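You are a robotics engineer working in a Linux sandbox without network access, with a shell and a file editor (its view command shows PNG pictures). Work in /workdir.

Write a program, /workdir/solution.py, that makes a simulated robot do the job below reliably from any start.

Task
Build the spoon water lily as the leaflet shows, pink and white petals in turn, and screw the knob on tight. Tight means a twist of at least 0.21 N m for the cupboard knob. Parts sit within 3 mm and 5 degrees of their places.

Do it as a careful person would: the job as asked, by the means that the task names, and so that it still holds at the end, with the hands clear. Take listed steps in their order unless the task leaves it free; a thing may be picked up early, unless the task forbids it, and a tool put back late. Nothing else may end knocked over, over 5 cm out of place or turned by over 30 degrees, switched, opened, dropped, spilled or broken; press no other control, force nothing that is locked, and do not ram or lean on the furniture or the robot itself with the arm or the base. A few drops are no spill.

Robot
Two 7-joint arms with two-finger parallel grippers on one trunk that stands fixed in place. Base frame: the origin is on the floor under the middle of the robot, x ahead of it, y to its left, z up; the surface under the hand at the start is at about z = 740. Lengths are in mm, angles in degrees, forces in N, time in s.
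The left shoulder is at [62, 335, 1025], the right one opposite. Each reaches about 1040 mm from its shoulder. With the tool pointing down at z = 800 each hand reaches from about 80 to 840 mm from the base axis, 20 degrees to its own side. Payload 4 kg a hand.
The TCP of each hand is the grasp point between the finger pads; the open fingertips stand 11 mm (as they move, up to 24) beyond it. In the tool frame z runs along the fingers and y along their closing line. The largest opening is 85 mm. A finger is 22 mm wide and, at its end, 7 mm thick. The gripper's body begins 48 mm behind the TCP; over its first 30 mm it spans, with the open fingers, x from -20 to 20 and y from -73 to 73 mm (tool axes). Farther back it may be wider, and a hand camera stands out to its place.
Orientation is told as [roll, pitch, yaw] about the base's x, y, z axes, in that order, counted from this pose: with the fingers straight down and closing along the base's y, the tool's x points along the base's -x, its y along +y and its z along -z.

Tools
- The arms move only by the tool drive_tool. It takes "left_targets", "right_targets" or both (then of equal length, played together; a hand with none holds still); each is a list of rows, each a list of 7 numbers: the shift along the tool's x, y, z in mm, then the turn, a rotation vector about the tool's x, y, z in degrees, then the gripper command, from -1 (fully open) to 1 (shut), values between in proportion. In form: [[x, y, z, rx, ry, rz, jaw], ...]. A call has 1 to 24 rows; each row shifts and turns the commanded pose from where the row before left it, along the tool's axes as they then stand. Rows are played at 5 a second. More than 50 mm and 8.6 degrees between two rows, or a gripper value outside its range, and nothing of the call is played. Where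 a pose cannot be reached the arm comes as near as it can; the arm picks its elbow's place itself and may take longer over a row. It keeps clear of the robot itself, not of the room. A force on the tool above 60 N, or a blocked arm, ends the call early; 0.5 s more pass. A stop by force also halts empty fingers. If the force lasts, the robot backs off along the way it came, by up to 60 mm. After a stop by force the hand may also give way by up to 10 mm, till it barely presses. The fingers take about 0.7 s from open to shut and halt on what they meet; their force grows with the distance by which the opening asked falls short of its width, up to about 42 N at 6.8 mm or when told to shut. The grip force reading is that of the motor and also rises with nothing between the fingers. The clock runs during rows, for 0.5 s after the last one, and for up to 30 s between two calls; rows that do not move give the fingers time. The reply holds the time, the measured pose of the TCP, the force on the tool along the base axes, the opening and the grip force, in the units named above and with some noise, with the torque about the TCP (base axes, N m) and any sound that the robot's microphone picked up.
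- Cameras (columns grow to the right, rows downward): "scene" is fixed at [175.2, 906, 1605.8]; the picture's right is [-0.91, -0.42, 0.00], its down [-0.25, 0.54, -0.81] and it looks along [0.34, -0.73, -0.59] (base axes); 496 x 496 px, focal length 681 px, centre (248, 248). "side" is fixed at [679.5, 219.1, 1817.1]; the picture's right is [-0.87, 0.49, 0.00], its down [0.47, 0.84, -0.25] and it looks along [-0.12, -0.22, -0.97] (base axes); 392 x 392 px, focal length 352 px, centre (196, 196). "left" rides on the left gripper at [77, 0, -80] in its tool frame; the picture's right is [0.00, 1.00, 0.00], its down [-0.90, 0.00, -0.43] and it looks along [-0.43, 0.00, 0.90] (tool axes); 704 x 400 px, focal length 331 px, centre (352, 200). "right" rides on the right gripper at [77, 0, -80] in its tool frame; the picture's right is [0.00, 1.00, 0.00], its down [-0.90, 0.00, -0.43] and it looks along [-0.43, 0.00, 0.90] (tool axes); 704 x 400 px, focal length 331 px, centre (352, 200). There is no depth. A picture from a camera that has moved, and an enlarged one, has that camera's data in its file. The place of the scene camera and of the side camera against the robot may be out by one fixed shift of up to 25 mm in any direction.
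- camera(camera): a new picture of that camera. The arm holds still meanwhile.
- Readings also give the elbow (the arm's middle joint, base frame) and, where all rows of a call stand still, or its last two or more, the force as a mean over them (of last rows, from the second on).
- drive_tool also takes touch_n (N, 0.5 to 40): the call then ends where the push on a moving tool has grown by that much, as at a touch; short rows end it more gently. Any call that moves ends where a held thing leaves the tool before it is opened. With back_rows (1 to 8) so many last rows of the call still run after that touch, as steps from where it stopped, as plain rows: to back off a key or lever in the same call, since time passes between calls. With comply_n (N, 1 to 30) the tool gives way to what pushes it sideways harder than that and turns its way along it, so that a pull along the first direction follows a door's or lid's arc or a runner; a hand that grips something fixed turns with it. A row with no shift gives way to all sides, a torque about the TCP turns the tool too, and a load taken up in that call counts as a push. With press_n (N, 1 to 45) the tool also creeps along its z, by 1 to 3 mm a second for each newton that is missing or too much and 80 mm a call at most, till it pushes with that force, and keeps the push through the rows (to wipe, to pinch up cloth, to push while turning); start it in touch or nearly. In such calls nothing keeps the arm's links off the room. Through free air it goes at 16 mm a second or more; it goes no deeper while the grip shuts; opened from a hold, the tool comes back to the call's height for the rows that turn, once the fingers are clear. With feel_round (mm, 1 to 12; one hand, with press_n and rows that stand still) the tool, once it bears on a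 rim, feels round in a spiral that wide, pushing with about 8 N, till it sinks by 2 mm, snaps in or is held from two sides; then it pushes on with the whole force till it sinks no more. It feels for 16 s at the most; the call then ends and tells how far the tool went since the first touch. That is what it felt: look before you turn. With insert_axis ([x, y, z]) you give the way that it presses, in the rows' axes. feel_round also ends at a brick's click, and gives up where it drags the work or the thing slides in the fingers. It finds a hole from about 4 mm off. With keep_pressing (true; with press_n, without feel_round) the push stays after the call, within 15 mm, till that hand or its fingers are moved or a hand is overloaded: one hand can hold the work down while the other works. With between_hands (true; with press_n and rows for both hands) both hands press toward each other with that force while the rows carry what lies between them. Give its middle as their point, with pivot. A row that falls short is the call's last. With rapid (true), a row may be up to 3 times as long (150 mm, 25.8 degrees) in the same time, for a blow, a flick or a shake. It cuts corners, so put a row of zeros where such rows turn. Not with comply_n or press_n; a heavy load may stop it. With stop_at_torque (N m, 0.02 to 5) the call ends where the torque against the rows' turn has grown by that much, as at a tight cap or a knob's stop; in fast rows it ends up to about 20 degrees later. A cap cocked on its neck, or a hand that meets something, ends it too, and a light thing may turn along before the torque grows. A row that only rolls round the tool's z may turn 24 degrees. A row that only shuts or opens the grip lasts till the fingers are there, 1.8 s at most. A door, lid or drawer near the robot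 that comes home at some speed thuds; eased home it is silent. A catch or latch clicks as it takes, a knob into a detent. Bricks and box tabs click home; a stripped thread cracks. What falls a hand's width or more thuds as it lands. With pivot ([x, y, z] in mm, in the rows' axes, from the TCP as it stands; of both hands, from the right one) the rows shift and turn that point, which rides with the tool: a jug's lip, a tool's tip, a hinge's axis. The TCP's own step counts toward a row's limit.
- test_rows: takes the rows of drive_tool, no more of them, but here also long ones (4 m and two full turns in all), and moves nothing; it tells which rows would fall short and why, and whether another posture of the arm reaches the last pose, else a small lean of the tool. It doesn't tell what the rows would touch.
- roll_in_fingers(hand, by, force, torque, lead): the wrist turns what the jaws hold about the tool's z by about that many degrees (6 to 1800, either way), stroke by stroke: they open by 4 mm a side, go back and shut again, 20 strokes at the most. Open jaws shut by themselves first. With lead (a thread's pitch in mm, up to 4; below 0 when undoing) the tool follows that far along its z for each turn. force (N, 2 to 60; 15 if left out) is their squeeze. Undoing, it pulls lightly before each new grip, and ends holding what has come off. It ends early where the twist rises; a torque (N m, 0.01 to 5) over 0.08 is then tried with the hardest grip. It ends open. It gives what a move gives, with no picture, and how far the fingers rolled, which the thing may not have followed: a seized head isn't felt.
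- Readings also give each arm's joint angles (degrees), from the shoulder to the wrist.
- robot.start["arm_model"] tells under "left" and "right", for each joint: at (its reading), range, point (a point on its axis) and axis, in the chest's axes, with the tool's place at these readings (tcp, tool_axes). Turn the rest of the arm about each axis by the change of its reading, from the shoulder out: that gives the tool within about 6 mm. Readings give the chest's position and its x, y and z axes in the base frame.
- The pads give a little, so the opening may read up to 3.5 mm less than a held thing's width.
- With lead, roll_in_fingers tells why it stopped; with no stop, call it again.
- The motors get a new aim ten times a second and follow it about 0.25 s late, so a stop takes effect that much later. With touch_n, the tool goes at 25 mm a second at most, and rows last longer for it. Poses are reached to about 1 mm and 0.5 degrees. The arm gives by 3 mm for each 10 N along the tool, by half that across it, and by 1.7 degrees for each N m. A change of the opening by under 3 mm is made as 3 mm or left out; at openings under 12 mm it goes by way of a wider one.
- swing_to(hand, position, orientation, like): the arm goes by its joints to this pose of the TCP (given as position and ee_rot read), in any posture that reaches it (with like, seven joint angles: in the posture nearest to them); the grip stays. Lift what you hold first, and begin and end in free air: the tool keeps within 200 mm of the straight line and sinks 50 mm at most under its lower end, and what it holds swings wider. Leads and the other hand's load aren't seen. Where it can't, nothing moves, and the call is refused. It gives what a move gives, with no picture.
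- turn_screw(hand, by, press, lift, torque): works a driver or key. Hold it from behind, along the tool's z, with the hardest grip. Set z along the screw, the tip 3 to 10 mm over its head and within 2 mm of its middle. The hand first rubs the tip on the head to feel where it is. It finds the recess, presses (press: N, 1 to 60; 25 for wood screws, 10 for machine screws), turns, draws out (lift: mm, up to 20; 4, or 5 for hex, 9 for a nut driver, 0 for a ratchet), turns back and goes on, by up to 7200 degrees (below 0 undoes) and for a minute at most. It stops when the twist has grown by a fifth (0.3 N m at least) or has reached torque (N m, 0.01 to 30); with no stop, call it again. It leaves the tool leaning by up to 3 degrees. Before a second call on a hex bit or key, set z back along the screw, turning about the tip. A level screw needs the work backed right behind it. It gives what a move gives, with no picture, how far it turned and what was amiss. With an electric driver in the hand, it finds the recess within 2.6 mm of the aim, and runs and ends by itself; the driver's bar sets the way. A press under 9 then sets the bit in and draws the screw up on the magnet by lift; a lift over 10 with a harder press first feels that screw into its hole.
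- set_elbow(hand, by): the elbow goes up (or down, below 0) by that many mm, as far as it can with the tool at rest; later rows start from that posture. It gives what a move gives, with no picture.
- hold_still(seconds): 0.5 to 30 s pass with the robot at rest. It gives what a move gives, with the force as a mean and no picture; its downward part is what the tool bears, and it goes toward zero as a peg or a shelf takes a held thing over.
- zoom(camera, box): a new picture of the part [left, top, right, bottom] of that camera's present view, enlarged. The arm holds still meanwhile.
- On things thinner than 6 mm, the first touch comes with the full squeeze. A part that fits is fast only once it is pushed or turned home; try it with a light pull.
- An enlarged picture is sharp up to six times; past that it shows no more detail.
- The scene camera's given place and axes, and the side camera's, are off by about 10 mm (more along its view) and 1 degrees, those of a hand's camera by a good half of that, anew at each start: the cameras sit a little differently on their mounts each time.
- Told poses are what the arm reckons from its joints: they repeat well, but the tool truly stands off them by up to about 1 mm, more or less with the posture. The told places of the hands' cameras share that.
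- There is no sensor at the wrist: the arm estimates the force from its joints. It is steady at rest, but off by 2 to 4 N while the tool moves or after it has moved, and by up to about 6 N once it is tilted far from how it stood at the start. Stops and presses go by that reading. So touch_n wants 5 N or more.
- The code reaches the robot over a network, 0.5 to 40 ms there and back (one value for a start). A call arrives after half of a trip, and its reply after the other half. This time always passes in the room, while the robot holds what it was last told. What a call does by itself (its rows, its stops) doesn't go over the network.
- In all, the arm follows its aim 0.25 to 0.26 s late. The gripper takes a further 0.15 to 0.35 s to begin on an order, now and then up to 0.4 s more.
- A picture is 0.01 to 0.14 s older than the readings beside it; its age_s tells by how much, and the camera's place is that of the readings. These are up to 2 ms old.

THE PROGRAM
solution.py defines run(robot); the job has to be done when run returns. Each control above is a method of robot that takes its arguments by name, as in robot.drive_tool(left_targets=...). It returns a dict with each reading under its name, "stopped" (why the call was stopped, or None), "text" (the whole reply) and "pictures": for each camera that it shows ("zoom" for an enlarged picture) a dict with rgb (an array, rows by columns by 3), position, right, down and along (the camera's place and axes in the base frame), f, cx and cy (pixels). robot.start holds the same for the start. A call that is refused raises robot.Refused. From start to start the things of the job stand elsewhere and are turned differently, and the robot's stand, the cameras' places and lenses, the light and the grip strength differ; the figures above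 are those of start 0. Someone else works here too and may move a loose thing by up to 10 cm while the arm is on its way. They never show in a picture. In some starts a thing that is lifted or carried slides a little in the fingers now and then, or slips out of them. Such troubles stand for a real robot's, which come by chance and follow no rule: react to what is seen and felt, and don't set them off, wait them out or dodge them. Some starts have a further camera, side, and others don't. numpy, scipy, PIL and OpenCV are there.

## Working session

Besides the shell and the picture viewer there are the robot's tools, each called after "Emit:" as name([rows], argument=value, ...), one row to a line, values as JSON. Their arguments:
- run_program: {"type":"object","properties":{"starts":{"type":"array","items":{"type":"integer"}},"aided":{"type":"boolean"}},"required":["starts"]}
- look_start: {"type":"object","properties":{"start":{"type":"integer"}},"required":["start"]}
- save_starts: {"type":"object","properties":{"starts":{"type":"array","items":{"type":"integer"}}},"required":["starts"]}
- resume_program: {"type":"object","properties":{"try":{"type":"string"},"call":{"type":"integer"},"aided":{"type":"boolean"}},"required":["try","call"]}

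Start 0 reads:
time_s: 0.0
left_position: [454.5, 68.4, 1069.4]
left_ee_rot: [0.0, 0.0, 0.1]
left_force: [0.0, 0.0, 0.0]
left_ft_torque: [0.0, 0.0, 0.0]
left_width: 85.2
left_grip_force: 0.1
left_joint angles: [21.2, 24.0, -19.6, 73.2, 7.9, 84.2, 140.0]
left_elbow: [219.0, 273.9, 1409.9]
right_position: [510.8, -370.7, 1069.2]
right_ee_rot: [-0.1, -0.1, 0.1]
right_force: [0.0, 0.0, 0.0]
right_ft_torque: [0.0, 0.0, 0.0]
right_width: 85.2
right_grip_force: 0.0
right_joint angles: [33.7, 27.5, 63.7, 79.8, -24.5, 87.3, -151.7]
right_elbow: [231.0, -226.9, 1396.0]
chest position: [0.1, 0.1, 1024.9]
chest axes: [[1.0, 0.0004, 0.0], [-0.0004, 1.0, 0.0], [0.0, 0.0, 1.0]]
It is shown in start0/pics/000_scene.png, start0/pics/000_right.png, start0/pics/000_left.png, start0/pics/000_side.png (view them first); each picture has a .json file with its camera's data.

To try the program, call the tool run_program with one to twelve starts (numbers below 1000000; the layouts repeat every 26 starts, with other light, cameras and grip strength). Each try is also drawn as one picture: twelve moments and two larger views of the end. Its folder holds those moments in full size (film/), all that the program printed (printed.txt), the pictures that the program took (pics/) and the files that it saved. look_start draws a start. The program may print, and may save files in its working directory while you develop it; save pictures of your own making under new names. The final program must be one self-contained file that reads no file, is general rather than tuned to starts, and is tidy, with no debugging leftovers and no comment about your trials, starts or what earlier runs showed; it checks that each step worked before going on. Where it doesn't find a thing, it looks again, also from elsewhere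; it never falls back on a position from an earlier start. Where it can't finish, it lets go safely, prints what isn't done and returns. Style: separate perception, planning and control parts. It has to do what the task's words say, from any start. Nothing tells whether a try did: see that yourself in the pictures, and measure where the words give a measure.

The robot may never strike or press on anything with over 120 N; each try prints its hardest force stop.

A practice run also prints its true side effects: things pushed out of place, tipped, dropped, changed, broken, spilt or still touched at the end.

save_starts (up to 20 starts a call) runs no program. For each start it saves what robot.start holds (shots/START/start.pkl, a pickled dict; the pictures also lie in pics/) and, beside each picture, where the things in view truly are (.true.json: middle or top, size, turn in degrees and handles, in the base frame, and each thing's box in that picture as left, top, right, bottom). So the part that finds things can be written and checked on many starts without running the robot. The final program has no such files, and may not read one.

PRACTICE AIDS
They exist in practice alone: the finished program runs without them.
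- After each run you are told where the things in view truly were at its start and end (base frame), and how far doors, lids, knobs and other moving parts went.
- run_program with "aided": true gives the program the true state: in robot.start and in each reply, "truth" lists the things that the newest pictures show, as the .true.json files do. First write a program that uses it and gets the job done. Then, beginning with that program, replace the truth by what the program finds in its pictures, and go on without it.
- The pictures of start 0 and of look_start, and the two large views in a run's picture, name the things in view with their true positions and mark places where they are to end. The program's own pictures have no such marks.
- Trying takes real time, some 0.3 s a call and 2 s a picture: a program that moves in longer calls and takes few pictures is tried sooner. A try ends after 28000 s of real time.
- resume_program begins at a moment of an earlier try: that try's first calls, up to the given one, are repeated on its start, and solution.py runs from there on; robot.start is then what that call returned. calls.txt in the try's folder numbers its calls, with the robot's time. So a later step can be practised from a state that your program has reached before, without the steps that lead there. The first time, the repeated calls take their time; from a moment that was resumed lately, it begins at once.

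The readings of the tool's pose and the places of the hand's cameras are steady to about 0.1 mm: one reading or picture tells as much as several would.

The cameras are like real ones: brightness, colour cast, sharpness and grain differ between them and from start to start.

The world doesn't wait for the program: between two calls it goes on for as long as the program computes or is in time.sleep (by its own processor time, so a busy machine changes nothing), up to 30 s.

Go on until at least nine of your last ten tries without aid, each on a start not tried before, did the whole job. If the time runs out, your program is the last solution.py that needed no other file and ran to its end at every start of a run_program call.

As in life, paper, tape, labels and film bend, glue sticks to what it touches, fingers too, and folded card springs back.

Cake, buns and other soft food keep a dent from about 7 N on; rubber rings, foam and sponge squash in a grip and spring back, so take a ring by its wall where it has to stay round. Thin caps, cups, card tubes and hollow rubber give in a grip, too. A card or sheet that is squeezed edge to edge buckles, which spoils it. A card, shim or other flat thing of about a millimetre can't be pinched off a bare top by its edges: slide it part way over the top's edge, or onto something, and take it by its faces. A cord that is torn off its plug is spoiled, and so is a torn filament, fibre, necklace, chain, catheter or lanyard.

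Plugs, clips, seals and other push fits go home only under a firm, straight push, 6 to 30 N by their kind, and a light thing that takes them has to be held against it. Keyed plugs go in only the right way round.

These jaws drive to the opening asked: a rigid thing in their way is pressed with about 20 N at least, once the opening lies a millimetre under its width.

```bash
cd /workdir; ls -laR . | head -50; for f in start0/pics/*.json; do echo $f; cat $f; echo; done; nproc; free -g; python3 -V; pip list 2>/dev/null
```

```text
.:
total 16
drwxr-xr-x  4 agent agent 4096 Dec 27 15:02 .
drwxr-xr-x 22 root  root  4096 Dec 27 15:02 ..
drwxr-xr-x  2 agent agent 4096 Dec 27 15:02 pics
drwxr-xr-x  3 agent agent 4096 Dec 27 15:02 start0

./pics:
total 8
drwxr-xr-x 2 agent agent 4096 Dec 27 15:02 .
drwxr-xr-x 4 agent agent 4096 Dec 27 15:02 ..

./start0:
total 12
drwxr-xr-x 3 agent agent 4096 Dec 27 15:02 .
drwxr-xr-x 4 agent agent 4096 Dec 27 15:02 ..
drwxr-xr-x 2 agent agent 4096 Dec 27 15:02 pics

./start0/pics:
total 1424
drwxr-xr-x 2 agent agent   4096 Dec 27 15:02 .
drwxr-xr-x 3 agent agent   4096 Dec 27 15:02 ..
-rw-r--r-- 1 agent agent    191 Jan  1  1970 000_left.json
-rw-r--r-- 1 agent agent 354656 Jan  1  1970 000_left.png
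-rw-r--r-- 1 agent agent    193 Jan  1  1970 000_right.json
-rw-r--r-- 1 agent agent 414934 Jan  1  1970 000_right.png
-rw-r--r-- 1 agent agent    194 Jan  1  1970 000_scene.json
-rw-r--r-- 1 agent agent 359333 Jan  1  1970 000_scene.png
-rw-r--r-- 1 agent agent    194 Jan  1  1970 000_side.json
-rw-r--r-- 1 agent agent 296599 Jan  1  1970 000_side.png
start0/pics/000_left.json
{"position": [378.4, 68.8, 1150.3], "right": [0.0006, 1.0, -0.0017], "down": [0.9033, 0.0002, 0.429], "along": [0.429, -0.0018, -0.9033], "f": 331.2, "cx": 352.0, "cy": 200.0, "age_s": 0.048}
start0/pics/000_right.json
{"position": [435.2, -370.7, 1149.6], "right": [0.0002, 1.0, -0.0029], "down": [0.902, 0.0011, 0.4316], "along": [0.4316, -0.0028, -0.902], "f": 331.2, "cx": 352.0, "cy": 200.0, "age_s": 0.039}
start0/pics/000_scene.json
{"position": [175.2, 906.0, 1605.8], "right": [-0.9054, -0.4246, 0.0], "down": [-0.2518, 0.537, -0.8051], "along": [0.3419, -0.729, -0.5931], "f": 681.4, "cx": 248.0, "cy": 248.0, "age_s": 0.06}
start0/pics/000_side.json
{"position": [679.5, 219.1, 1817.1], "right": [-0.8717, 0.49, 0.0], "down": [0.4739, 0.8431, -0.2544], "along": [-0.1247, -0.2218, -0.9671], "f": 352.4, "cx": 196.0, "cy": 196.0, "age_s": 0.042}
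2
               total        used        free      shared  buff/cache   available
Mem:               3           0           3           0           0           3
Swap:              0           0           0
Python 3.13.15
```

View /workdir/start0/pics/000_scene.png

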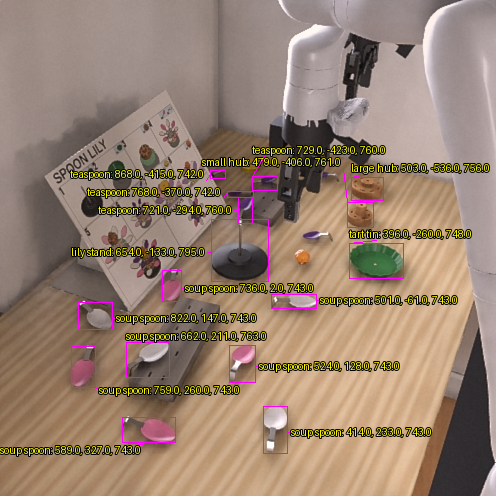

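View /workdir/start0/pics/000_right.png

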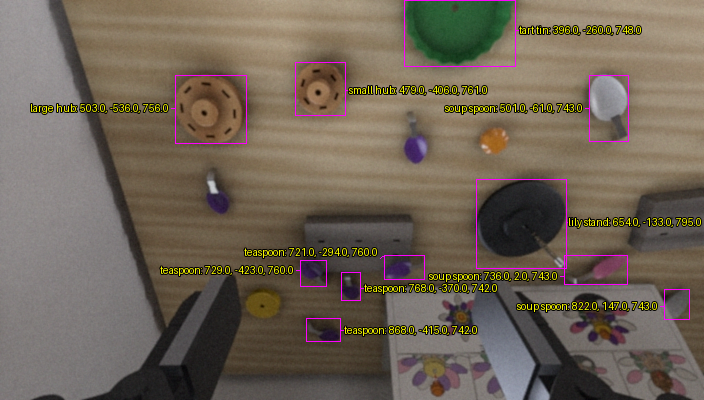

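View /workdir/start0/pics/000_left.png

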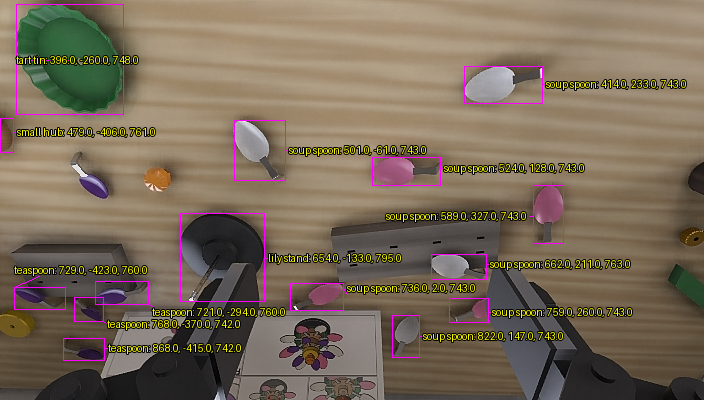

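View /workdir/start0/pics/000_side.png

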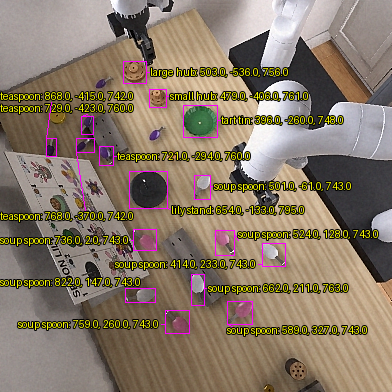

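Emit:
save_starts(starts=[0,1,2,3,4,5,6,7,8,9,10,11,12])

```text
shots/0: start.pkl, pics/000_scene.true.json, pics/000_right.true.json, pics/000_left.true.json, pics/000_side.true.json
shots/1: start.pkl, pics/000_scene.true.json, pics/000_right.true.json, pics/000_left.true.json, pics/000_side.true.json
shots/2: start.pkl, pics/000_scene.true.json, pics/000_right.true.json, pics/000_left.true.json, pics/000_side.true.json
shots/3: start.pkl, pics/000_scene.true.json, pics/000_right.true.json, pics/000_left.true.json, pics/000_side.true.json
shots/4: start.pkl, pics/000_scene.true.json, pics/000_right.true.json, pics/000_left.true.json, pics/000_side.true.json
shots/5: start.pkl, pics/000_scene.true.json, pics/000_right.true.json, pics/000_left.true.json, pics/000_side.true.json
shots/6: start.pkl, pics/000_scene.true.json, pics/000_right.true.json, pics/000_left.true.json, pics/000_side.true.json
shots/7: start.pkl, pics/000_scene.true.json, pics/000_right.true.json, pics/000_left.true.json, pics/000_side.true.json
shots/8: start.pkl, pics/000_scene.true.json, pics/000_right.true.json, pics/000_left.true.json, pics/000_side.true.json
shots/9: start.pkl, pics/000_scene.true.json, pics/000_right.true.json, pics/000_left.true.json, pics/000_side.true.json
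shots/10: start.pkl, pics/000_scene.true.json, pics/000_right.true.json, pics/000_left.true.json, pics/000_side.true.json
shots/11: start.pkl, pics/000_scene.true.json, pics/000_right.true.json, pics/000_left.true.json, pics/000_side.true.json
shots/12: start.pkl, pics/000_scene.true.json, pics/000_right.true.json, pics/000_left.true.json, pics/000_side.true.json
```

Emit:
look_start(start=1)

```text
time_s: 0.0
left_position: [437.2, 142.5, 1102.7]
left_ee_rot: [0.0, 0.0, 0.1]
left_force: [0.0, 0.0, 0.0]
left_ft_torque: [0.0, 0.0, 0.0]
left_width: 85.2
left_grip_force: 0.1
left_joint angles: [-1.1, 18.9, -39.8, 77.7, 12.0, 87.6, 142.3]
left_elbow: [191.9, 340.1, 1423.9]
right_position: [409.3, -209.7, 1127.6]
right_ee_rot: [0.1, -0.1, 0.0]
right_force: [0.0, 0.0, 0.0]
right_ft_torque: [0.0, 0.0, 0.0]
right_width: 85.2
right_grip_force: 0.0
right_joint angles: [-26.9, 14.7, -60.1, 82.1, 12.7, 90.3, 147.8]
right_elbow: [146.1, -383.1, 1433.0]
chest position: [0.1, -0.0, 1024.9]
chest axes: [[1.0, 0.0004, 0.0], [-0.0004, 1.0, 0.0], [0.0, 0.0, 1.0]]
pictures: runs/002_start1/pics/000_scene.png, runs/002_start1/pics/000_right.png, runs/002_start1/pics/000_left.png, runs/002_start1/pics/000_side.png
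```

```bash
cd /workdir; ls -R shots/0 runs; cat shots/0/pics/000_side.true.json; echo; cat shots/0/pics/000_left.true.json; echo; python3 -c "
import pickle
d=pickle.load(open('shots/0/start.pkl','rb'))
for k,v in d.items():
    if k!='pictures': print(k,':',v)
    else:
        for c,p in v.items(): print(c,{a:(b if a!='rgb' else b.shape) for a,b in p.items()})
import cv2,scipy,numpy,PIL
print(cv2.__version__,scipy.__version__,numpy.__version__,PIL.__version__)
"; python3 -c "import matplotlib" ; which gcc g++
```

```text
runs:
002_start1

runs/002_start1:
pics

runs/002_start1/pics:
000_left.json
000_left.png
000_right.json
000_right.png
000_scene.json
000_scene.png
000_side.json
000_side.png

shots/0:
pics
start.pkl

shots/0/pics:
000_left.json
000_left.png
000_left.true.json
000_right.json
000_right.png
000_right.true.json
000_scene.json
000_scene.png
000_scene.true.json
000_side.json
000_side.png
000_side.true.json
{"time_s": 0.0, "things": [{"name": "lily stand", "centre": [654.0, -133.0, 795.0], "size": [120.0, 120.0, 111.0], "yaw": -77.0, "tilt": 0, "foot_top_z": [740.0, 851.0], "box": [129, 171, 167, 208]}, {"name": "tart tin", "centre": [396.0, -260.0, 748.0], "size": [113.0, 113.0, 16.0], "yaw": -119.0, "tilt": 0, "foot_top_z": [740.0, 756.0], "box": [183, 105, 217, 137]}, {"name": "large hub", "centre": [503.0, -536.0, 756.0], "size": [76.0, 76.0, 32.0], "yaw": 174.0, "tilt": 0, "foot_top_z": [740.0, 772.0], "box": [123, 61, 146, 83]}, {"name": "soup spoon", "centre": [414.0, 233.0, 743.0], "size": [82.0, 38.0, 40.0], "yaw": -74.0, "tilt": 23, "foot_top_z": [709.0, 778.0], "box": [262, 243, 285, 266]}, {"name": "soup spoon", "centre": [589.0, 327.0, 743.0], "size": [82.0, 38.0, 40.0], "yaw": -172.0, "tilt": 23, "foot_top_z": [709.0, 778.0], "box": [227, 301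, 252, 324]}, {"name": "soup spoon", "centre": [501.0, -61.0, 743.0], "size": [82.0, 38.0, 40.0], "yaw": -147.0, "tilt": 23, "foot_top_z": [709.0, 778.0], "box": [194, 175, 210, 199]}, {"name": "soup spoon", "centre": [524.0, 128.0, 743.0], "size": [82.0, 38.0, 40.0], "yaw": -85.0, "tilt": 23, "foot_top_z": [709.0, 778.0], "box": [215, 230, 234, 255]}, {"name": "soup spoon", "centre": [662.0, 211.0, 763.0], "size": [82.0, 38.0, 40.0], "yaw": -110.0, "tilt": 14, "foot_top_z": [734.0, 793.0], "box": [191, 274, 204, 305]}, {"name": "soup spoon", "centre": [759.0, 260.0, 743.0], "size": [82.0, 38.0, 40.0], "yaw": 110.0, "tilt": 23, "foot_top_z": [709.0, 778.0], "box": [165, 310, 189, 333]}, {"name": "soup spoon", "centre": [822.0, 147.0, 743.0], "size": [82.0, 38.0, 40.0], "yaw": 163.0, "tilt": 23, "foot_top_z": [709.0, 778.0], "box": [125, 288, 155, 302]}, {"name": "soup spoon", "centre": [736.0, 2.0, 743.0], "size": [82.0, 38.0, 40.0], "yaw": 116.0, "tilt": 24, "foot_top_z": [707.0, 780.0], "box": [133, 229, 156, 250]}, {"name": "small hub", "centre": [479.0, -406.0, 761.0], "size": [56.0, 56.0, 43.0], "yaw": -51.0, "tilt": 0, "foot_top_z": [740.0, 783.0], "box": [149, 89, 166, 107]}, {"name": "teaspoon", "centre": [729.0, -423.0, 760.0], "size": [60.0, 28.0, 35.0], "yaw": -156.0, "tilt": 1, "foot_top_z": [742.0, 778.0], "box": [81, 116, 93, 134]}, {"name": "teaspoon", "centre": [721.0, -294.0, 760.0], "size": [60.0, 28.0, 35.0], "yaw": -86.0, "tilt": 1, "foot_top_z": [742.0, 778.0], "box": [99, 146, 113, 165]}, {"name": "teaspoon", "centre": [868.0, -415.0, 742.0], "size": [60.0, 28.0, 35.0], "yaw": 50.0, "tilt": 28, "foot_top_z": [712.0, 772.0], "box": [46, 138, 56, 156]}, {"name": "teaspoon", "centre": [768.0, -370.0, 742.0], "size": [60.0, 28.0, 35.0], "yaw": 12.0, "tilt":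 30, "foot_top_z": [711.0, 774.0], "box": [76, 138, 94, 152]}]}
{"time_s": 0.0, "things": [{"name": "lily stand", "centre": [654.0, -133.0, 795.0], "size": [120.0, 120.0, 111.0], "yaw": -77.0, "tilt": 0, "foot_top_z": [740.0, 851.0], "box": [180, 213, 264, 301]}, {"name": "tart tin", "centre": [396.0, -260.0, 748.0], "size": [113.0, 113.0, 16.0], "yaw": -119.0, "tilt": 0, "foot_top_z": [740.0, 756.0], "box": [16, 4, 123, 114]}, {"name": "large hub", "centre": [503.0, -536.0, 756.0], "size": [76.0, 76.0, 32.0], "yaw": 174.0, "tilt": 0, "foot_top_z": [740.0, 772.0]}, {"name": "soup spoon", "centre": [414.0, 233.0, 743.0], "size": [82.0, 38.0, 40.0], "yaw": -74.0, "tilt": 23, "foot_top_z": [709.0, 778.0], "box": [464, 66, 542, 103]}, {"name": "soup spoon", "centre": [589.0, 327.0, 743.0], "size": [82.0, 38.0, 40.0], "yaw": -172.0, "tilt": 23, "foot_top_z": [709.0, 778.0], "box": [533, 185, 563, 243]}, {"name": "soup spoon", "centre": [501.0, -61.0, 743.0], "size": [82.0, 38.0, 40.0], "yaw": -147.0, "tilt": 23, "foot_top_z": [709.0, 778.0], "box": [234, 120, 285, 180]}, {"name": "soup spoon", "centre": [524.0, 128.0, 743.0], "size": [82.0, 38.0, 40.0], "yaw": -85.0, "tilt": 23, "foot_top_z": [709.0, 778.0], "box": [372, 157, 440, 185]}, {"name": "soup spoon", "centre": [662.0, 211.0, 763.0], "size": [82.0, 38.0, 40.0], "yaw": -110.0, "tilt": 14, "foot_top_z": [734.0, 793.0], "box": [431, 254, 486, 279]}, {"name": "soup spoon", "centre": [759.0, 260.0, 743.0], "size": [82.0, 38.0, 40.0], "yaw": 110.0, "tilt": 23, "foot_top_z": [709.0, 778.0], "box": [449, 298, 488, 322]}, {"name": "soup spoon", "centre": [822.0, 147.0, 743.0], "size": [82.0, 38.0, 40.0], "yaw": 163.0, "tilt": 23, "foot_top_z": [709.0, 778.0], "box": [392, 315, 419, 357]}, {"name": "soup spoon", "centre": [736.0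, 2.0, 743.0], "size": [82.0, 38.0, 40.0], "yaw": 116.0, "tilt": 24, "foot_top_z": [707.0, 780.0], "box": [290, 283, 343, 310]}, {"name": "small hub", "centre": [479.0, -406.0, 761.0], "size": [56.0, 56.0, 43.0], "yaw": -51.0, "tilt": 0, "foot_top_z": [740.0, 783.0], "box": [0, 118, 13, 152]}, {"name": "teaspoon", "centre": [729.0, -423.0, 760.0], "size": [60.0, 28.0, 35.0], "yaw": -156.0, "tilt": 1, "foot_top_z": [742.0, 778.0], "box": [14, 287, 65, 309]}, {"name": "teaspoon", "centre": [721.0, -294.0, 760.0], "size": [60.0, 28.0, 35.0], "yaw": -86.0, "tilt": 1, "foot_top_z": [742.0, 778.0], "box": [95, 281, 148, 304]}, {"name": "teaspoon", "centre": [868.0, -415.0, 742.0], "size": [60.0, 28.0, 35.0], "yaw": 50.0, "tilt": 28, "foot_top_z": [712.0, 772.0], "box": [63, 338, 104, 360]}, {"name": "teaspoon", "centre": [768.0, -370.0, 742.0], "size": [60.0, 28.0, 35.0], "yaw": 12.0, "tilt": 30, "foot_top_z": [711.0, 774.0], "box": [74, 297, 103, 321]}]}
stopped : None
text : time_s: 0.0
left_position: [454.5, 68.4, 1069.4]
left_ee_rot: [0.0, 0.0, 0.1]
left_force: [0.0, 0.0, 0.0]
left_ft_torque: [0.0, 0.0, 0.0]
left_width: 85.2
left_grip_force: 0.1
left_joint angles: [21.2, 24.0, -19.6, 73.2, 7.9, 84.2, 140.0]
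left_elbow: [219.0, 273.9, 1409.9]
right_position: [510.8, -370.7, 1069.2]
right_ee_rot: [-0.1, -0.1, 0.1]
right_force: [0.0, 0.0, 0.0]
right_ft_torque: [0.0, 0.0, 0.0]
right_width: 85.2
right_grip_force: 0.0
right_joint angles: [33.7, 27.5, 63.7, 79.8, -24.5, 87.3, -151.7]
right_elbow: [231.0, -226.9, 1396.0]
chest position: [0.1, 0.1, 1024.9]
chest axes: [[1.0, 0.0004, 0.0], [-0.0004, 1.0, 0.0], [0.0, 0.0, 1.0]]
time_s : 0.0
left_position : [454.5, 68.4, 1069.4]
left_ee_rot : [0.0, 0.0, 0.1]
left_force : [0.0, 0.0, 0.0]
left_ft_torque : [0.0, 0.0, 0.0]
left_width : 85.2
left_grip_force : 0.1
left_joint angles : [21.2, 24.0, -19.6, 73.2, 7.9, 84.2, 140.0]
left_elbow : [219.0, 273.9, 1409.9]
right_position : [510.8, -370.7, 1069.2]
right_ee_rot : [-0.1, -0.1, 0.1]
right_force : [0.0, 0.0, 0.0]
right_ft_torque : [0.0, 0.0, 0.0]
right_width : 85.2
right_grip_force : 0.0
right_joint angles : [33.7, 27.5, 63.7, 79.8, -24.5, 87.3, -151.7]
right_elbow : [231.0, -226.9, 1396.0]
chest position : [0.1, 0.1, 1024.9]
chest axes : [[1.0, 0.0004, 0.0], [-0.0004, 1.0, 0.0], [0.0, 0.0, 1.0]]
scene {'position': array([ 175.2,  906. , 1605.8]), 'right': array([-0.9054, -0.4246,  0.    ]), 'down': array([-0.2518,  0.537 , -0.8051]), 'along': array([ 0.3419, -0.729 , -0.5931]), 'f': 681.4, 'cx': 248.0, 'cy': 248.0, 'age_s': 0.06, 'rgb': (496, 496, 3)}
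right {'position': array([ 435.2, -370.7, 1149.6]), 'right': array([ 2.0e-04,  1.0e+00, -2.9e-03]), 'down': array([0.902 , 0.0011, 0.4316]), 'along': array([ 0.4316, -0.0028, -0.902 ]), 'f': 331.2, 'cx': 352.0, 'cy': 200.0, 'age_s': 0.039, 'rgb': (400, 704, 3)}
left {'position': array([ 378.4,   68.8, 1150.3]), 'right': array([ 6.0e-04,  1.0e+00, -1.7e-03]), 'down': array([9.033e-01, 2.000e-04, 4.290e-01]), 'along': array([ 0.429 , -0.0018, -0.9033]), 'f': 331.2, 'cx': 352.0, 'cy': 200.0, 'age_s': 0.048, 'rgb': (400, 704, 3)}
side {'position': array([ 679.5,  219.1, 1817.1]), 'right': array([-0.8717,  0.49  ,  0.    ]), 'down': array([ 0.4739,  0.8431, -0.2544]), 'along': array([-0.1247, -0.2218, -0.9671]), 'f': 352.4, 'cx': 196.0, 'cy': 196.0, 'age_s': 0.042, 'rgb': (392, 392, 3)}
arm_model : {'left': {'at': [21.16, 23.96, -19.63, 73.19, 7.87, 84.19, 139.96], 'range': [[-175.0, 175.0], [-126.0, 126.0], [-175.0, 175.0], [2.0, 145.0], [-175.0, 175.0], [-117.0, 117.0], [-175.0, 175.0]], 'point': [[60.0, 330.0, -128.4], [61.9, 335.0, 0.0], [143.9, 310.1, 192.3], [219.6, 274.4, 385.4], [374.4, 136.2, 365.0], [455.0, 68.3, 354.2], [454.8, 68.2, 186.7]], 'axis': [[0.0, 0.0, -1.0], [0.3609, 0.9326, 0.0], [0.3787, -0.1466, 0.9138], [0.6262, 0.7676, -0.1364], [0.7619, -0.6396, -0.1019], [0.643, 0.7659, -0.0002], [-0.0007, 0.0003, -1.0]], 'slides': [False, False, False, False, False, False, False], 'tcp': [454.7, 68.3, 44.7], 'tool_axes': [[-1.0, -0.0005, 0.0007], [-0.0005, 1.0, 0.0003], [-0.0007, 0.0003, -1.0]]}, 'right': {'at': [33.7, 27.46, 63.65, 79.84, -24.45, 87.28, -151.65], 'range': [[-175.0, 175.0], [-126.0, 126.0], [-175.0, 175.0], [2.0, 145.0], [-175.0, 175.0], [-117.0, 117.0], [-175.0, 175.0]], 'point': [[60.0, -330.0, -128.4], [63.0, -334.5, 0.0], [147.2, -286.0, 186.7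], [230.6, -227.0, 370.7], [416.5, -320.5, 358.7], [509.8, -370.5, 354.0], [510.3, -370.5, 186.5]], 'axis': [[0.0, 0.0, 1.0], [-0.5548, 0.832, 0.0], [-0.3836, -0.2558, -0.8874], [0.4153, 0.8104, -0.4132], [-0.8796, 0.4736, 0.0449], [0.4741, 0.8805, 0.0004], [-0.0024, 0.0009, 1.0]], 'slides': [False, False, False, False, False, False, False], 'tcp': [510.6, -370.7, 44.5], 'tool_axes': [[-1.0, -0.0008, -0.0024], [-0.0008, 1.0, -0.0009], [0.0024, -0.0009, -1.0]]}}
4.12.0 1.16.1 2.3.5 12.3.0Traceback (most recent call last):
  File "<string>", line 1, in <module>
    import matplotlib
ModuleNotFoundError: No module named 'matplotlib'
which: no gcc in (/usr/local/sbin:/usr/local/bin:/usr/sbin:/usr/bin:/sbin:/bin)
which: no g++ in (/usr/local/sbin:/usr/local/bin:/usr/sbin:/usr/bin:/sbin:/bin)
```

View /workdir/runs/002_start1/pics/000_scene.png

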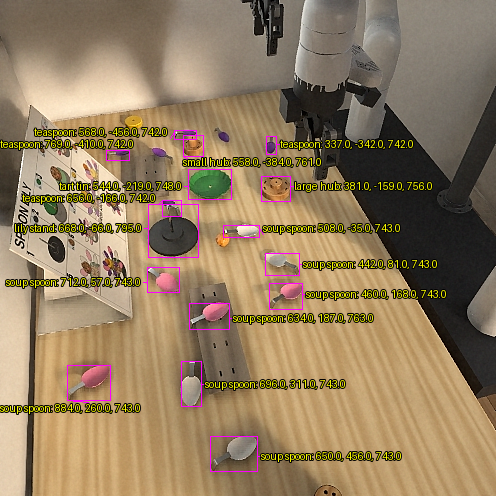

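View /workdir/runs/002_start1/pics/000_side.png

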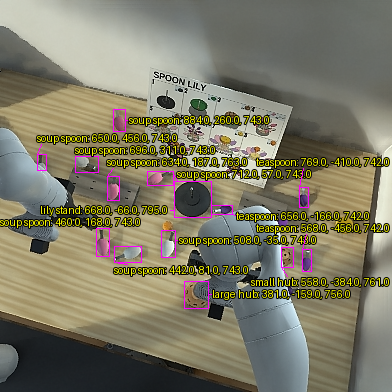

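Emit:
save_starts(starts=[13,14,15,16,17,18,19,20,21,22,23,24,25])

```text
shots/13: start.pkl, pics/000_scene.true.json, pics/000_right.true.json, pics/000_left.true.json, pics/000_side.true.json
shots/14: start.pkl, pics/000_scene.true.json, pics/000_right.true.json, pics/000_left.true.json, pics/000_side.true.json
shots/15: start.pkl, pics/000_scene.true.json, pics/000_right.true.json, pics/000_left.true.json, pics/000_side.true.json
shots/16: start.pkl, pics/000_scene.true.json, pics/000_right.true.json, pics/000_left.true.json, pics/000_side.true.json
shots/17: start.pkl, pics/000_scene.true.json, pics/000_right.true.json, pics/000_left.true.json, pics/000_side.true.json
shots/18: start.pkl, pics/000_scene.true.json, pics/000_right.true.json, pics/000_left.true.json, pics/000_side.true.json
shots/19: start.pkl, pics/000_scene.true.json, pics/000_right.true.json, pics/000_left.true.json, pics/000_side.true.json
shots/20: start.pkl, pics/000_scene.true.json, pics/000_right.true.json, pics/000_left.true.json, pics/000_side.true.json
shots/21: start.pkl, pics/000_scene.true.json, pics/000_right.true.json, pics/000_left.true.json, pics/000_side.true.json
shots/22: start.pkl, pics/000_scene.true.json, pics/000_right.true.json, pics/000_left.true.json, pics/000_side.true.json
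shots/23: start.pkl, pics/000_scene.true.json, pics/000_right.true.json, pics/000_left.true.json, pics/000_side.true.json
shots/24: start.pkl, pics/000_scene.true.json, pics/000_right.true.json, pics/000_left.true.json, pics/000_side.true.json
shots/25: start.pkl, pics/000_scene.true.json, pics/000_right.true.json, pics/000_left.true.json, pics/000_side.true.json
```

```bash
cd /workdir; cat > solution.py <<'EOF'
import numpy as np
from PIL import Image
def run(robot):
    print(dir(robot))
    def z(cam, box, name):
        r = robot.zoom(camera=cam, box=box)
        p = r['pictures']['zoom']
        print(name, {k:(v if k!='rgb' else v.shape) for k,v in p.items()}, r['time_s'])
    z('scene',[40,85,230,310],'a')
    z('scene',[40,85,135,200],'b')
    z('scene',[120,85,215,200],'c')
    z('scene',[80,190,175,310],'d')
    z('scene',[140,160,235,270],'e')
    z('right',[160,50,260,150],'hub')
    z('right',[280,50,360,130],'hub')
    z('left',[450,40,560,130],'spoon')
    z('left',[320,200,520,300],'rack')
    z('left',[100,280,400,400],'leaf')
EOF
```

```text
(no output)
```

Emit:
run_program(starts=[0])

```text
start 0: the program crashed; ended at 0 s after 1 calls; force stops 0; side effects: none; picture: runs/004_start0/film.png
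truly, at the start (base frame, mm): lily stand middle [654.0, -133.0, 795.0], turned -77.0 degrees; tart tin middle [396.0, -260.0, 748.0], turned -119.0 degrees; large hub middle [503.0, -536.0, 756.0], turned 174.0 degrees; soup spoon middle [414.0, 233.0, 743.0], turned -74.0 degrees; soup spoon middle [589.0, 327.0, 743.0], turned -172.0 degrees; soup spoon middle [501.0, -61.0, 743.0], turned -147.0 degrees; soup spoon middle [524.0, 128.0, 743.0], turned -85.0 degrees; soup spoon middle [662.0, 211.0, 763.0], turned -110.0 degrees; soup spoon middle [759.0, 260.0, 743.0], turned 110.0 degrees; soup spoon middle [822.0, 147.0, 743.0], turned 163.0 degrees; soup spoon middle [736.0, 2.0, 743.0], turned 116.0 degrees; small hub middle [479.0, -406.0, 761.0], turned -51.0 degrees; teaspoon middle [729.0, -423.0, 760.0], turned -156.0 degrees; teaspoon middle [721.0, -294.0, 760.0], turned -86.0 degrees; teaspoon middle [868.0, -415.0, 742.0], turned 50.0 degrees; teaspoon middle [768.0, -370.0, 742.0], turned 12.0 degrees
truly, at the end (base frame, mm): lily stand middle [654.0, -133.0, 795.0], turned -77.0 degrees; tart tin middle [396.0, -260.0, 748.0], turned -119.0 degrees; large hub middle [503.0, -536.0, 756.0], turned 174.0 degrees; soup spoon middle [414.0, 233.0, 743.0], turned -74.0 degrees; soup spoon middle [589.0, 327.0, 743.0], turned -172.0 degrees; soup spoon middle [501.0, -61.0, 743.0], turned -147.0 degrees; soup spoon middle [524.0, 128.0, 743.0], turned -85.0 degrees; soup spoon middle [662.0, 211.0, 763.0], turned -110.0 degrees; soup spoon middle [759.0, 260.0, 743.0], turned 110.0 degrees; soup spoon middle [822.0, 147.0, 743.0], turned 163.0 degrees; soup spoon middle [736.0, 2.0, 743.0], turned 116.0 degrees; small hub middle [479.0, -406.0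, 761.0], turned -51.0 degrees; teaspoon middle [729.0, -423.0, 760.0], turned -156.0 degrees; teaspoon middle [721.0, -294.0, 760.0], turned -86.0 degrees; teaspoon middle [868.0, -415.0, 742.0], turned 50.0 degrees; teaspoon middle [768.0, -370.0, 742.0], turned 12.0 degrees
['Refused', '__class__', '__delattr__', '__dict__', '__dir__', '__doc__', '__eq__', '__firstlineno__', '__format__', '__ge__', '__getattr__', '__getattribute__', '__getstate__', '__gt__', '__hash__', '__init__', '__init_subclass__', '__le__', '__lt__', '__module__', '__ne__', '__new__', '__reduce__', '__reduce_ex__', '__repr__', '__setattr__', '__sizeof__', '__static_attributes__', '__str__', '__subclasshook__', '__weakref__', '_answer', '_n', 'start']
Traceback (most recent call last):
  File "solution.py", line 9, in run
    z('scene',[40,85,230,310],'a')
    ~^^^^^^^^^^^^^^^^^^^^^^^^^^^^^
  File "solution.py", line 8, in z
    print(name, {k:(v if k!='rgb' else v.shape) for k,v in p.items()}, r['time_s'])
                                                                       ~^^^^^^^^^^
KeyError: 'time_s'
```

```bash
cd /workdir; sed -i "s/, r\['time_s'\])/, list(r.keys()))/; /print(dir/d" solution.py; ls -R runs/004_start0 | head -40
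```

```text
runs/004_start0:
calls.txt
film
film.png
pics
printed.txt
solution.py

runs/004_start0/film:
00_0s.png
01_0s.png
02_0s.png
03_0s.png
04_0s.png
05_0s.png
06_0s.png
07_0s.png
08_0s.png
09_0s.png
10_0s.png
11_0s.png

runs/004_start0/pics:
000_left.json
000_left.png
000_right.json
000_right.png
000_scene.json
000_scene.png
000_side.json
000_side.png
001_zoom.json
001_zoom.png
```

Emit:
run_program(starts=[0])

```text
start 0: the program ran to its end; ended at 0 s after 10 calls; force stops 0; side effects: none; picture: runs/005_start0/film.png
truly, at the start (base frame, mm): lily stand middle [654.0, -133.0, 795.0], turned -77.0 degrees; tart tin middle [396.0, -260.0, 748.0], turned -119.0 degrees; large hub middle [503.0, -536.0, 756.0], turned 174.0 degrees; soup spoon middle [414.0, 233.0, 743.0], turned -74.0 degrees; soup spoon middle [589.0, 327.0, 743.0], turned -172.0 degrees; soup spoon middle [501.0, -61.0, 743.0], turned -147.0 degrees; soup spoon middle [524.0, 128.0, 743.0], turned -85.0 degrees; soup spoon middle [662.0, 211.0, 763.0], turned -110.0 degrees; soup spoon middle [759.0, 260.0, 743.0], turned 110.0 degrees; soup spoon middle [822.0, 147.0, 743.0], turned 163.0 degrees; soup spoon middle [736.0, 2.0, 743.0], turned 116.0 degrees; small hub middle [479.0, -406.0, 761.0], turned -51.0 degrees; teaspoon middle [729.0, -423.0, 760.0], turned -156.0 degrees; teaspoon middle [721.0, -294.0, 760.0], turned -86.0 degrees; teaspoon middle [868.0, -415.0, 742.0], turned 50.0 degrees; teaspoon middle [768.0, -370.0, 742.0], turned 12.0 degrees
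truly, at the end (base frame, mm): lily stand middle [654.0, -133.0, 795.0], turned -77.0 degrees; tart tin middle [396.0, -260.0, 748.0], turned -119.0 degrees; large hub middle [503.0, -536.0, 756.0], turned 174.0 degrees; soup spoon middle [414.0, 233.0, 743.0], turned -74.0 degrees; soup spoon middle [589.0, 327.0, 743.0], turned -172.0 degrees; soup spoon middle [501.0, -61.0, 743.0], turned -147.0 degrees; soup spoon middle [524.0, 128.0, 743.0], turned -85.0 degrees; soup spoon middle [662.0, 211.0, 763.0], turned -110.0 degrees; soup spoon middle [759.0, 260.0, 743.0], turned 110.0 degrees; soup spoon middle [822.0, 147.0, 743.0], turned 163.0 degrees; soup spoon middle [736.0, 2.0, 743.0], turned 116.0 degrees; small hub middle [479.0, -406.0, 761.0], turned -51.0 degrees; teaspoon middle [729.0, -423.0, 760.0], turned -156.0 degrees; teaspoon middle [721.0, -294.0, 760.0], turned -86.0 degrees; teaspoon middle [868.0, -415.0, 742.0], turned 50.0 degrees; teaspoon middle [768.0, -370.0, 742.0], turned 12.0 degrees
 '4.31 times; it has an f, cx and cy of its own', 'pictures']
d {'position': array([ 175.2,  906. , 1605.8]), 'right': array([-0.9054, -0.4246,  0.    ]), 'down': array([-0.2518,  0.537 , -0.8051]), 'along': array([ 0.3419, -0.729 , -0.5931]), 'f': 2816.3, 'cx': 746.1, 'cy': 239.7, 'age_s': 0.036, 'rgb': (496, 496, 3)} ['stopped', 'text', '4.13 times; it has an f, cx and cy of its own', 'pictures']
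e {'position': array([ 175.2,  906. , 1605.8]), 'right': array([-0.9054, -0.4246,  0.    ]), 'down': array([-0.2518,  0.537 , -0.8051]), 'along': array([ 0.3419, -0.729 , -0.5931]), 'f': 3072.4, 'cx': 520.8, 'cy': 396.8, 'age_s': 0.046, 'rgb': (496, 496, 3)} ['stopped', 'text', '4.51 times; it has an f, cx and cy of its own', 'pictures']
hub {'position': array([ 435. , -370.9, 1149.6]), 'right': array([ 9.0e-04,  1.0e+00, -3.1e-03]), 'down': array([9.022e-01, 5.000e-04, 4.313e-01]), 'along': array([ 0.4313, -0.0033, -0.9022]), 'f': 1324.7, 'cx': 920.0, 'cy': 600.0, 'age_s': 0.046, 'rgb': (400, 704, 3)} ['stopped', 'text', '4.00 times; it has an f, cx and cy of its own', 'pictures']
hub {'position': array([ 435. , -370.9, 1149.6]), 'right': array([ 9.0e-04,  1.0e+00, -3.1e-03]), 'down': array([9.022e-01, 5.000e-04, 4.313e-01]), 'along': array([ 0.4313, -0.0033, -0.9022]), 'f': 1655.9, 'cx': 512.0, 'cy': 750.0, 'age_s': 0.033, 'rgb': (400, 704, 3)} ['stopped', 'text', '5.00 times; it has an f, cx and cy of its own', 'pictures']
spoon {'position': array([ 378.5,   68.8, 1150.3]), 'right': array([ 4.0e-04,  1.0e+00, -1.5e-03]), 'down': array([9.033e-01, 3.000e-04, 4.290e-01]), 'along': array([ 0.429 , -0.0016, -0.9033]), 'f': 1471.9, 'cx': -328.0, 'cy': 711.1, 'age_s': 0.039, 'rgb': (400, 704, 3)} ['stopped', 'text', '4.44 times; it has an f, cx and cy of its own', 'pictures']
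rack {'position': array([ 378.5,   68.8, 1150.3]), 'right': array([ 4.0e-04,  1.0e+00, -1.6e-03]), 'down': array([9.033e-01, 3.000e-04, 4.290e-01]), 'along': array([ 0.429 , -0.0016, -0.9033]), 'f': 1165.7, 'cx': 112.6, 'cy': 24.0, 'age_s': 0.025, 'rgb': (400, 704, 3)} ['stopped', 'text', '3.52 times; it has an f, cx and cy of its own', 'pictures']
leaf {'position': array([ 378.5,   68.8, 1150.3]), 'right': array([ 4.0e-04,  1.0e+00, -1.6e-03]), 'down': array([9.033e-01, 3.000e-04, 4.290e-01]), 'along': array([ 0.429 , -0.0016, -0.9033]), 'f': 777.2, 'cx': 591.4, 'cy': -69.3, 'age_s': 0.045, 'rgb': (400, 704, 3)} ['stopped', 'text', '2.35 times; it has an f, cx and cy of its own', 'pictures']
```

```bash
cd /workdir; ls runs/005_start0/pics; mkdir -p v; cat > mont.py <<'EOF'
import sys, cv2, numpy as np
def mont(files, out, cols=2, scale=1.0, labels=True):
    ims=[cv2.imread(f) if isinstance(f,str) else f for f in files]
    h=max(i.shape[0] for i in ims); w=max(i.shape[1] for i in ims)
    rows=(len(ims)+cols-1)//cols
    M=np.zeros((rows*h,cols*w,3),np.uint8)
    for k,i in enumerate(ims):
        r,c=divmod(k,cols); M[r*h:r*h+i.shape[0],c*w:c*w+i.shape[1]]=i
        if labels and isinstance(files[k],str):
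            cv2.putText(M,'/'.join(files[k].split('/')[-3::2]),(c*w+4,r*h+14),0,0.45,(0,255,255),1)
    if scale!=1: M=cv2.resize(M,None,fx=scale,fy=scale,interpolation=cv2.INTER_AREA if scale<1 else cv2.INTER_CUBIC)
    cv2.imwrite(out,M)
if __name__=='__main__':
    mont(sys.argv[4:],sys.argv[1],int(sys.argv[2]),float(sys.argv[3]))
EOF
python3 mont.py v/a.png 3 1 runs/005_start0/pics/00[1-5]_zoom.png;python3 mont.py v/b.png 2 1 runs/005_start0/pics/00[6-9]_zoom.png runs/005_start0/pics/010_zoom.png
```

```text
000_left.json
000_left.png
000_right.json
000_right.png
000_scene.json
000_scene.png
000_side.json
000_side.png
001_zoom.json
001_zoom.png
002_zoom.json
002_zoom.png
003_zoom.json
003_zoom.png
004_zoom.json
004_zoom.png
005_zoom.json
005_zoom.png
006_zoom.json
006_zoom.png
007_zoom.json
007_zoom.png
008_zoom.json
008_zoom.png
009_zoom.json
009_zoom.png
010_zoom.json
010_zoom.png
```

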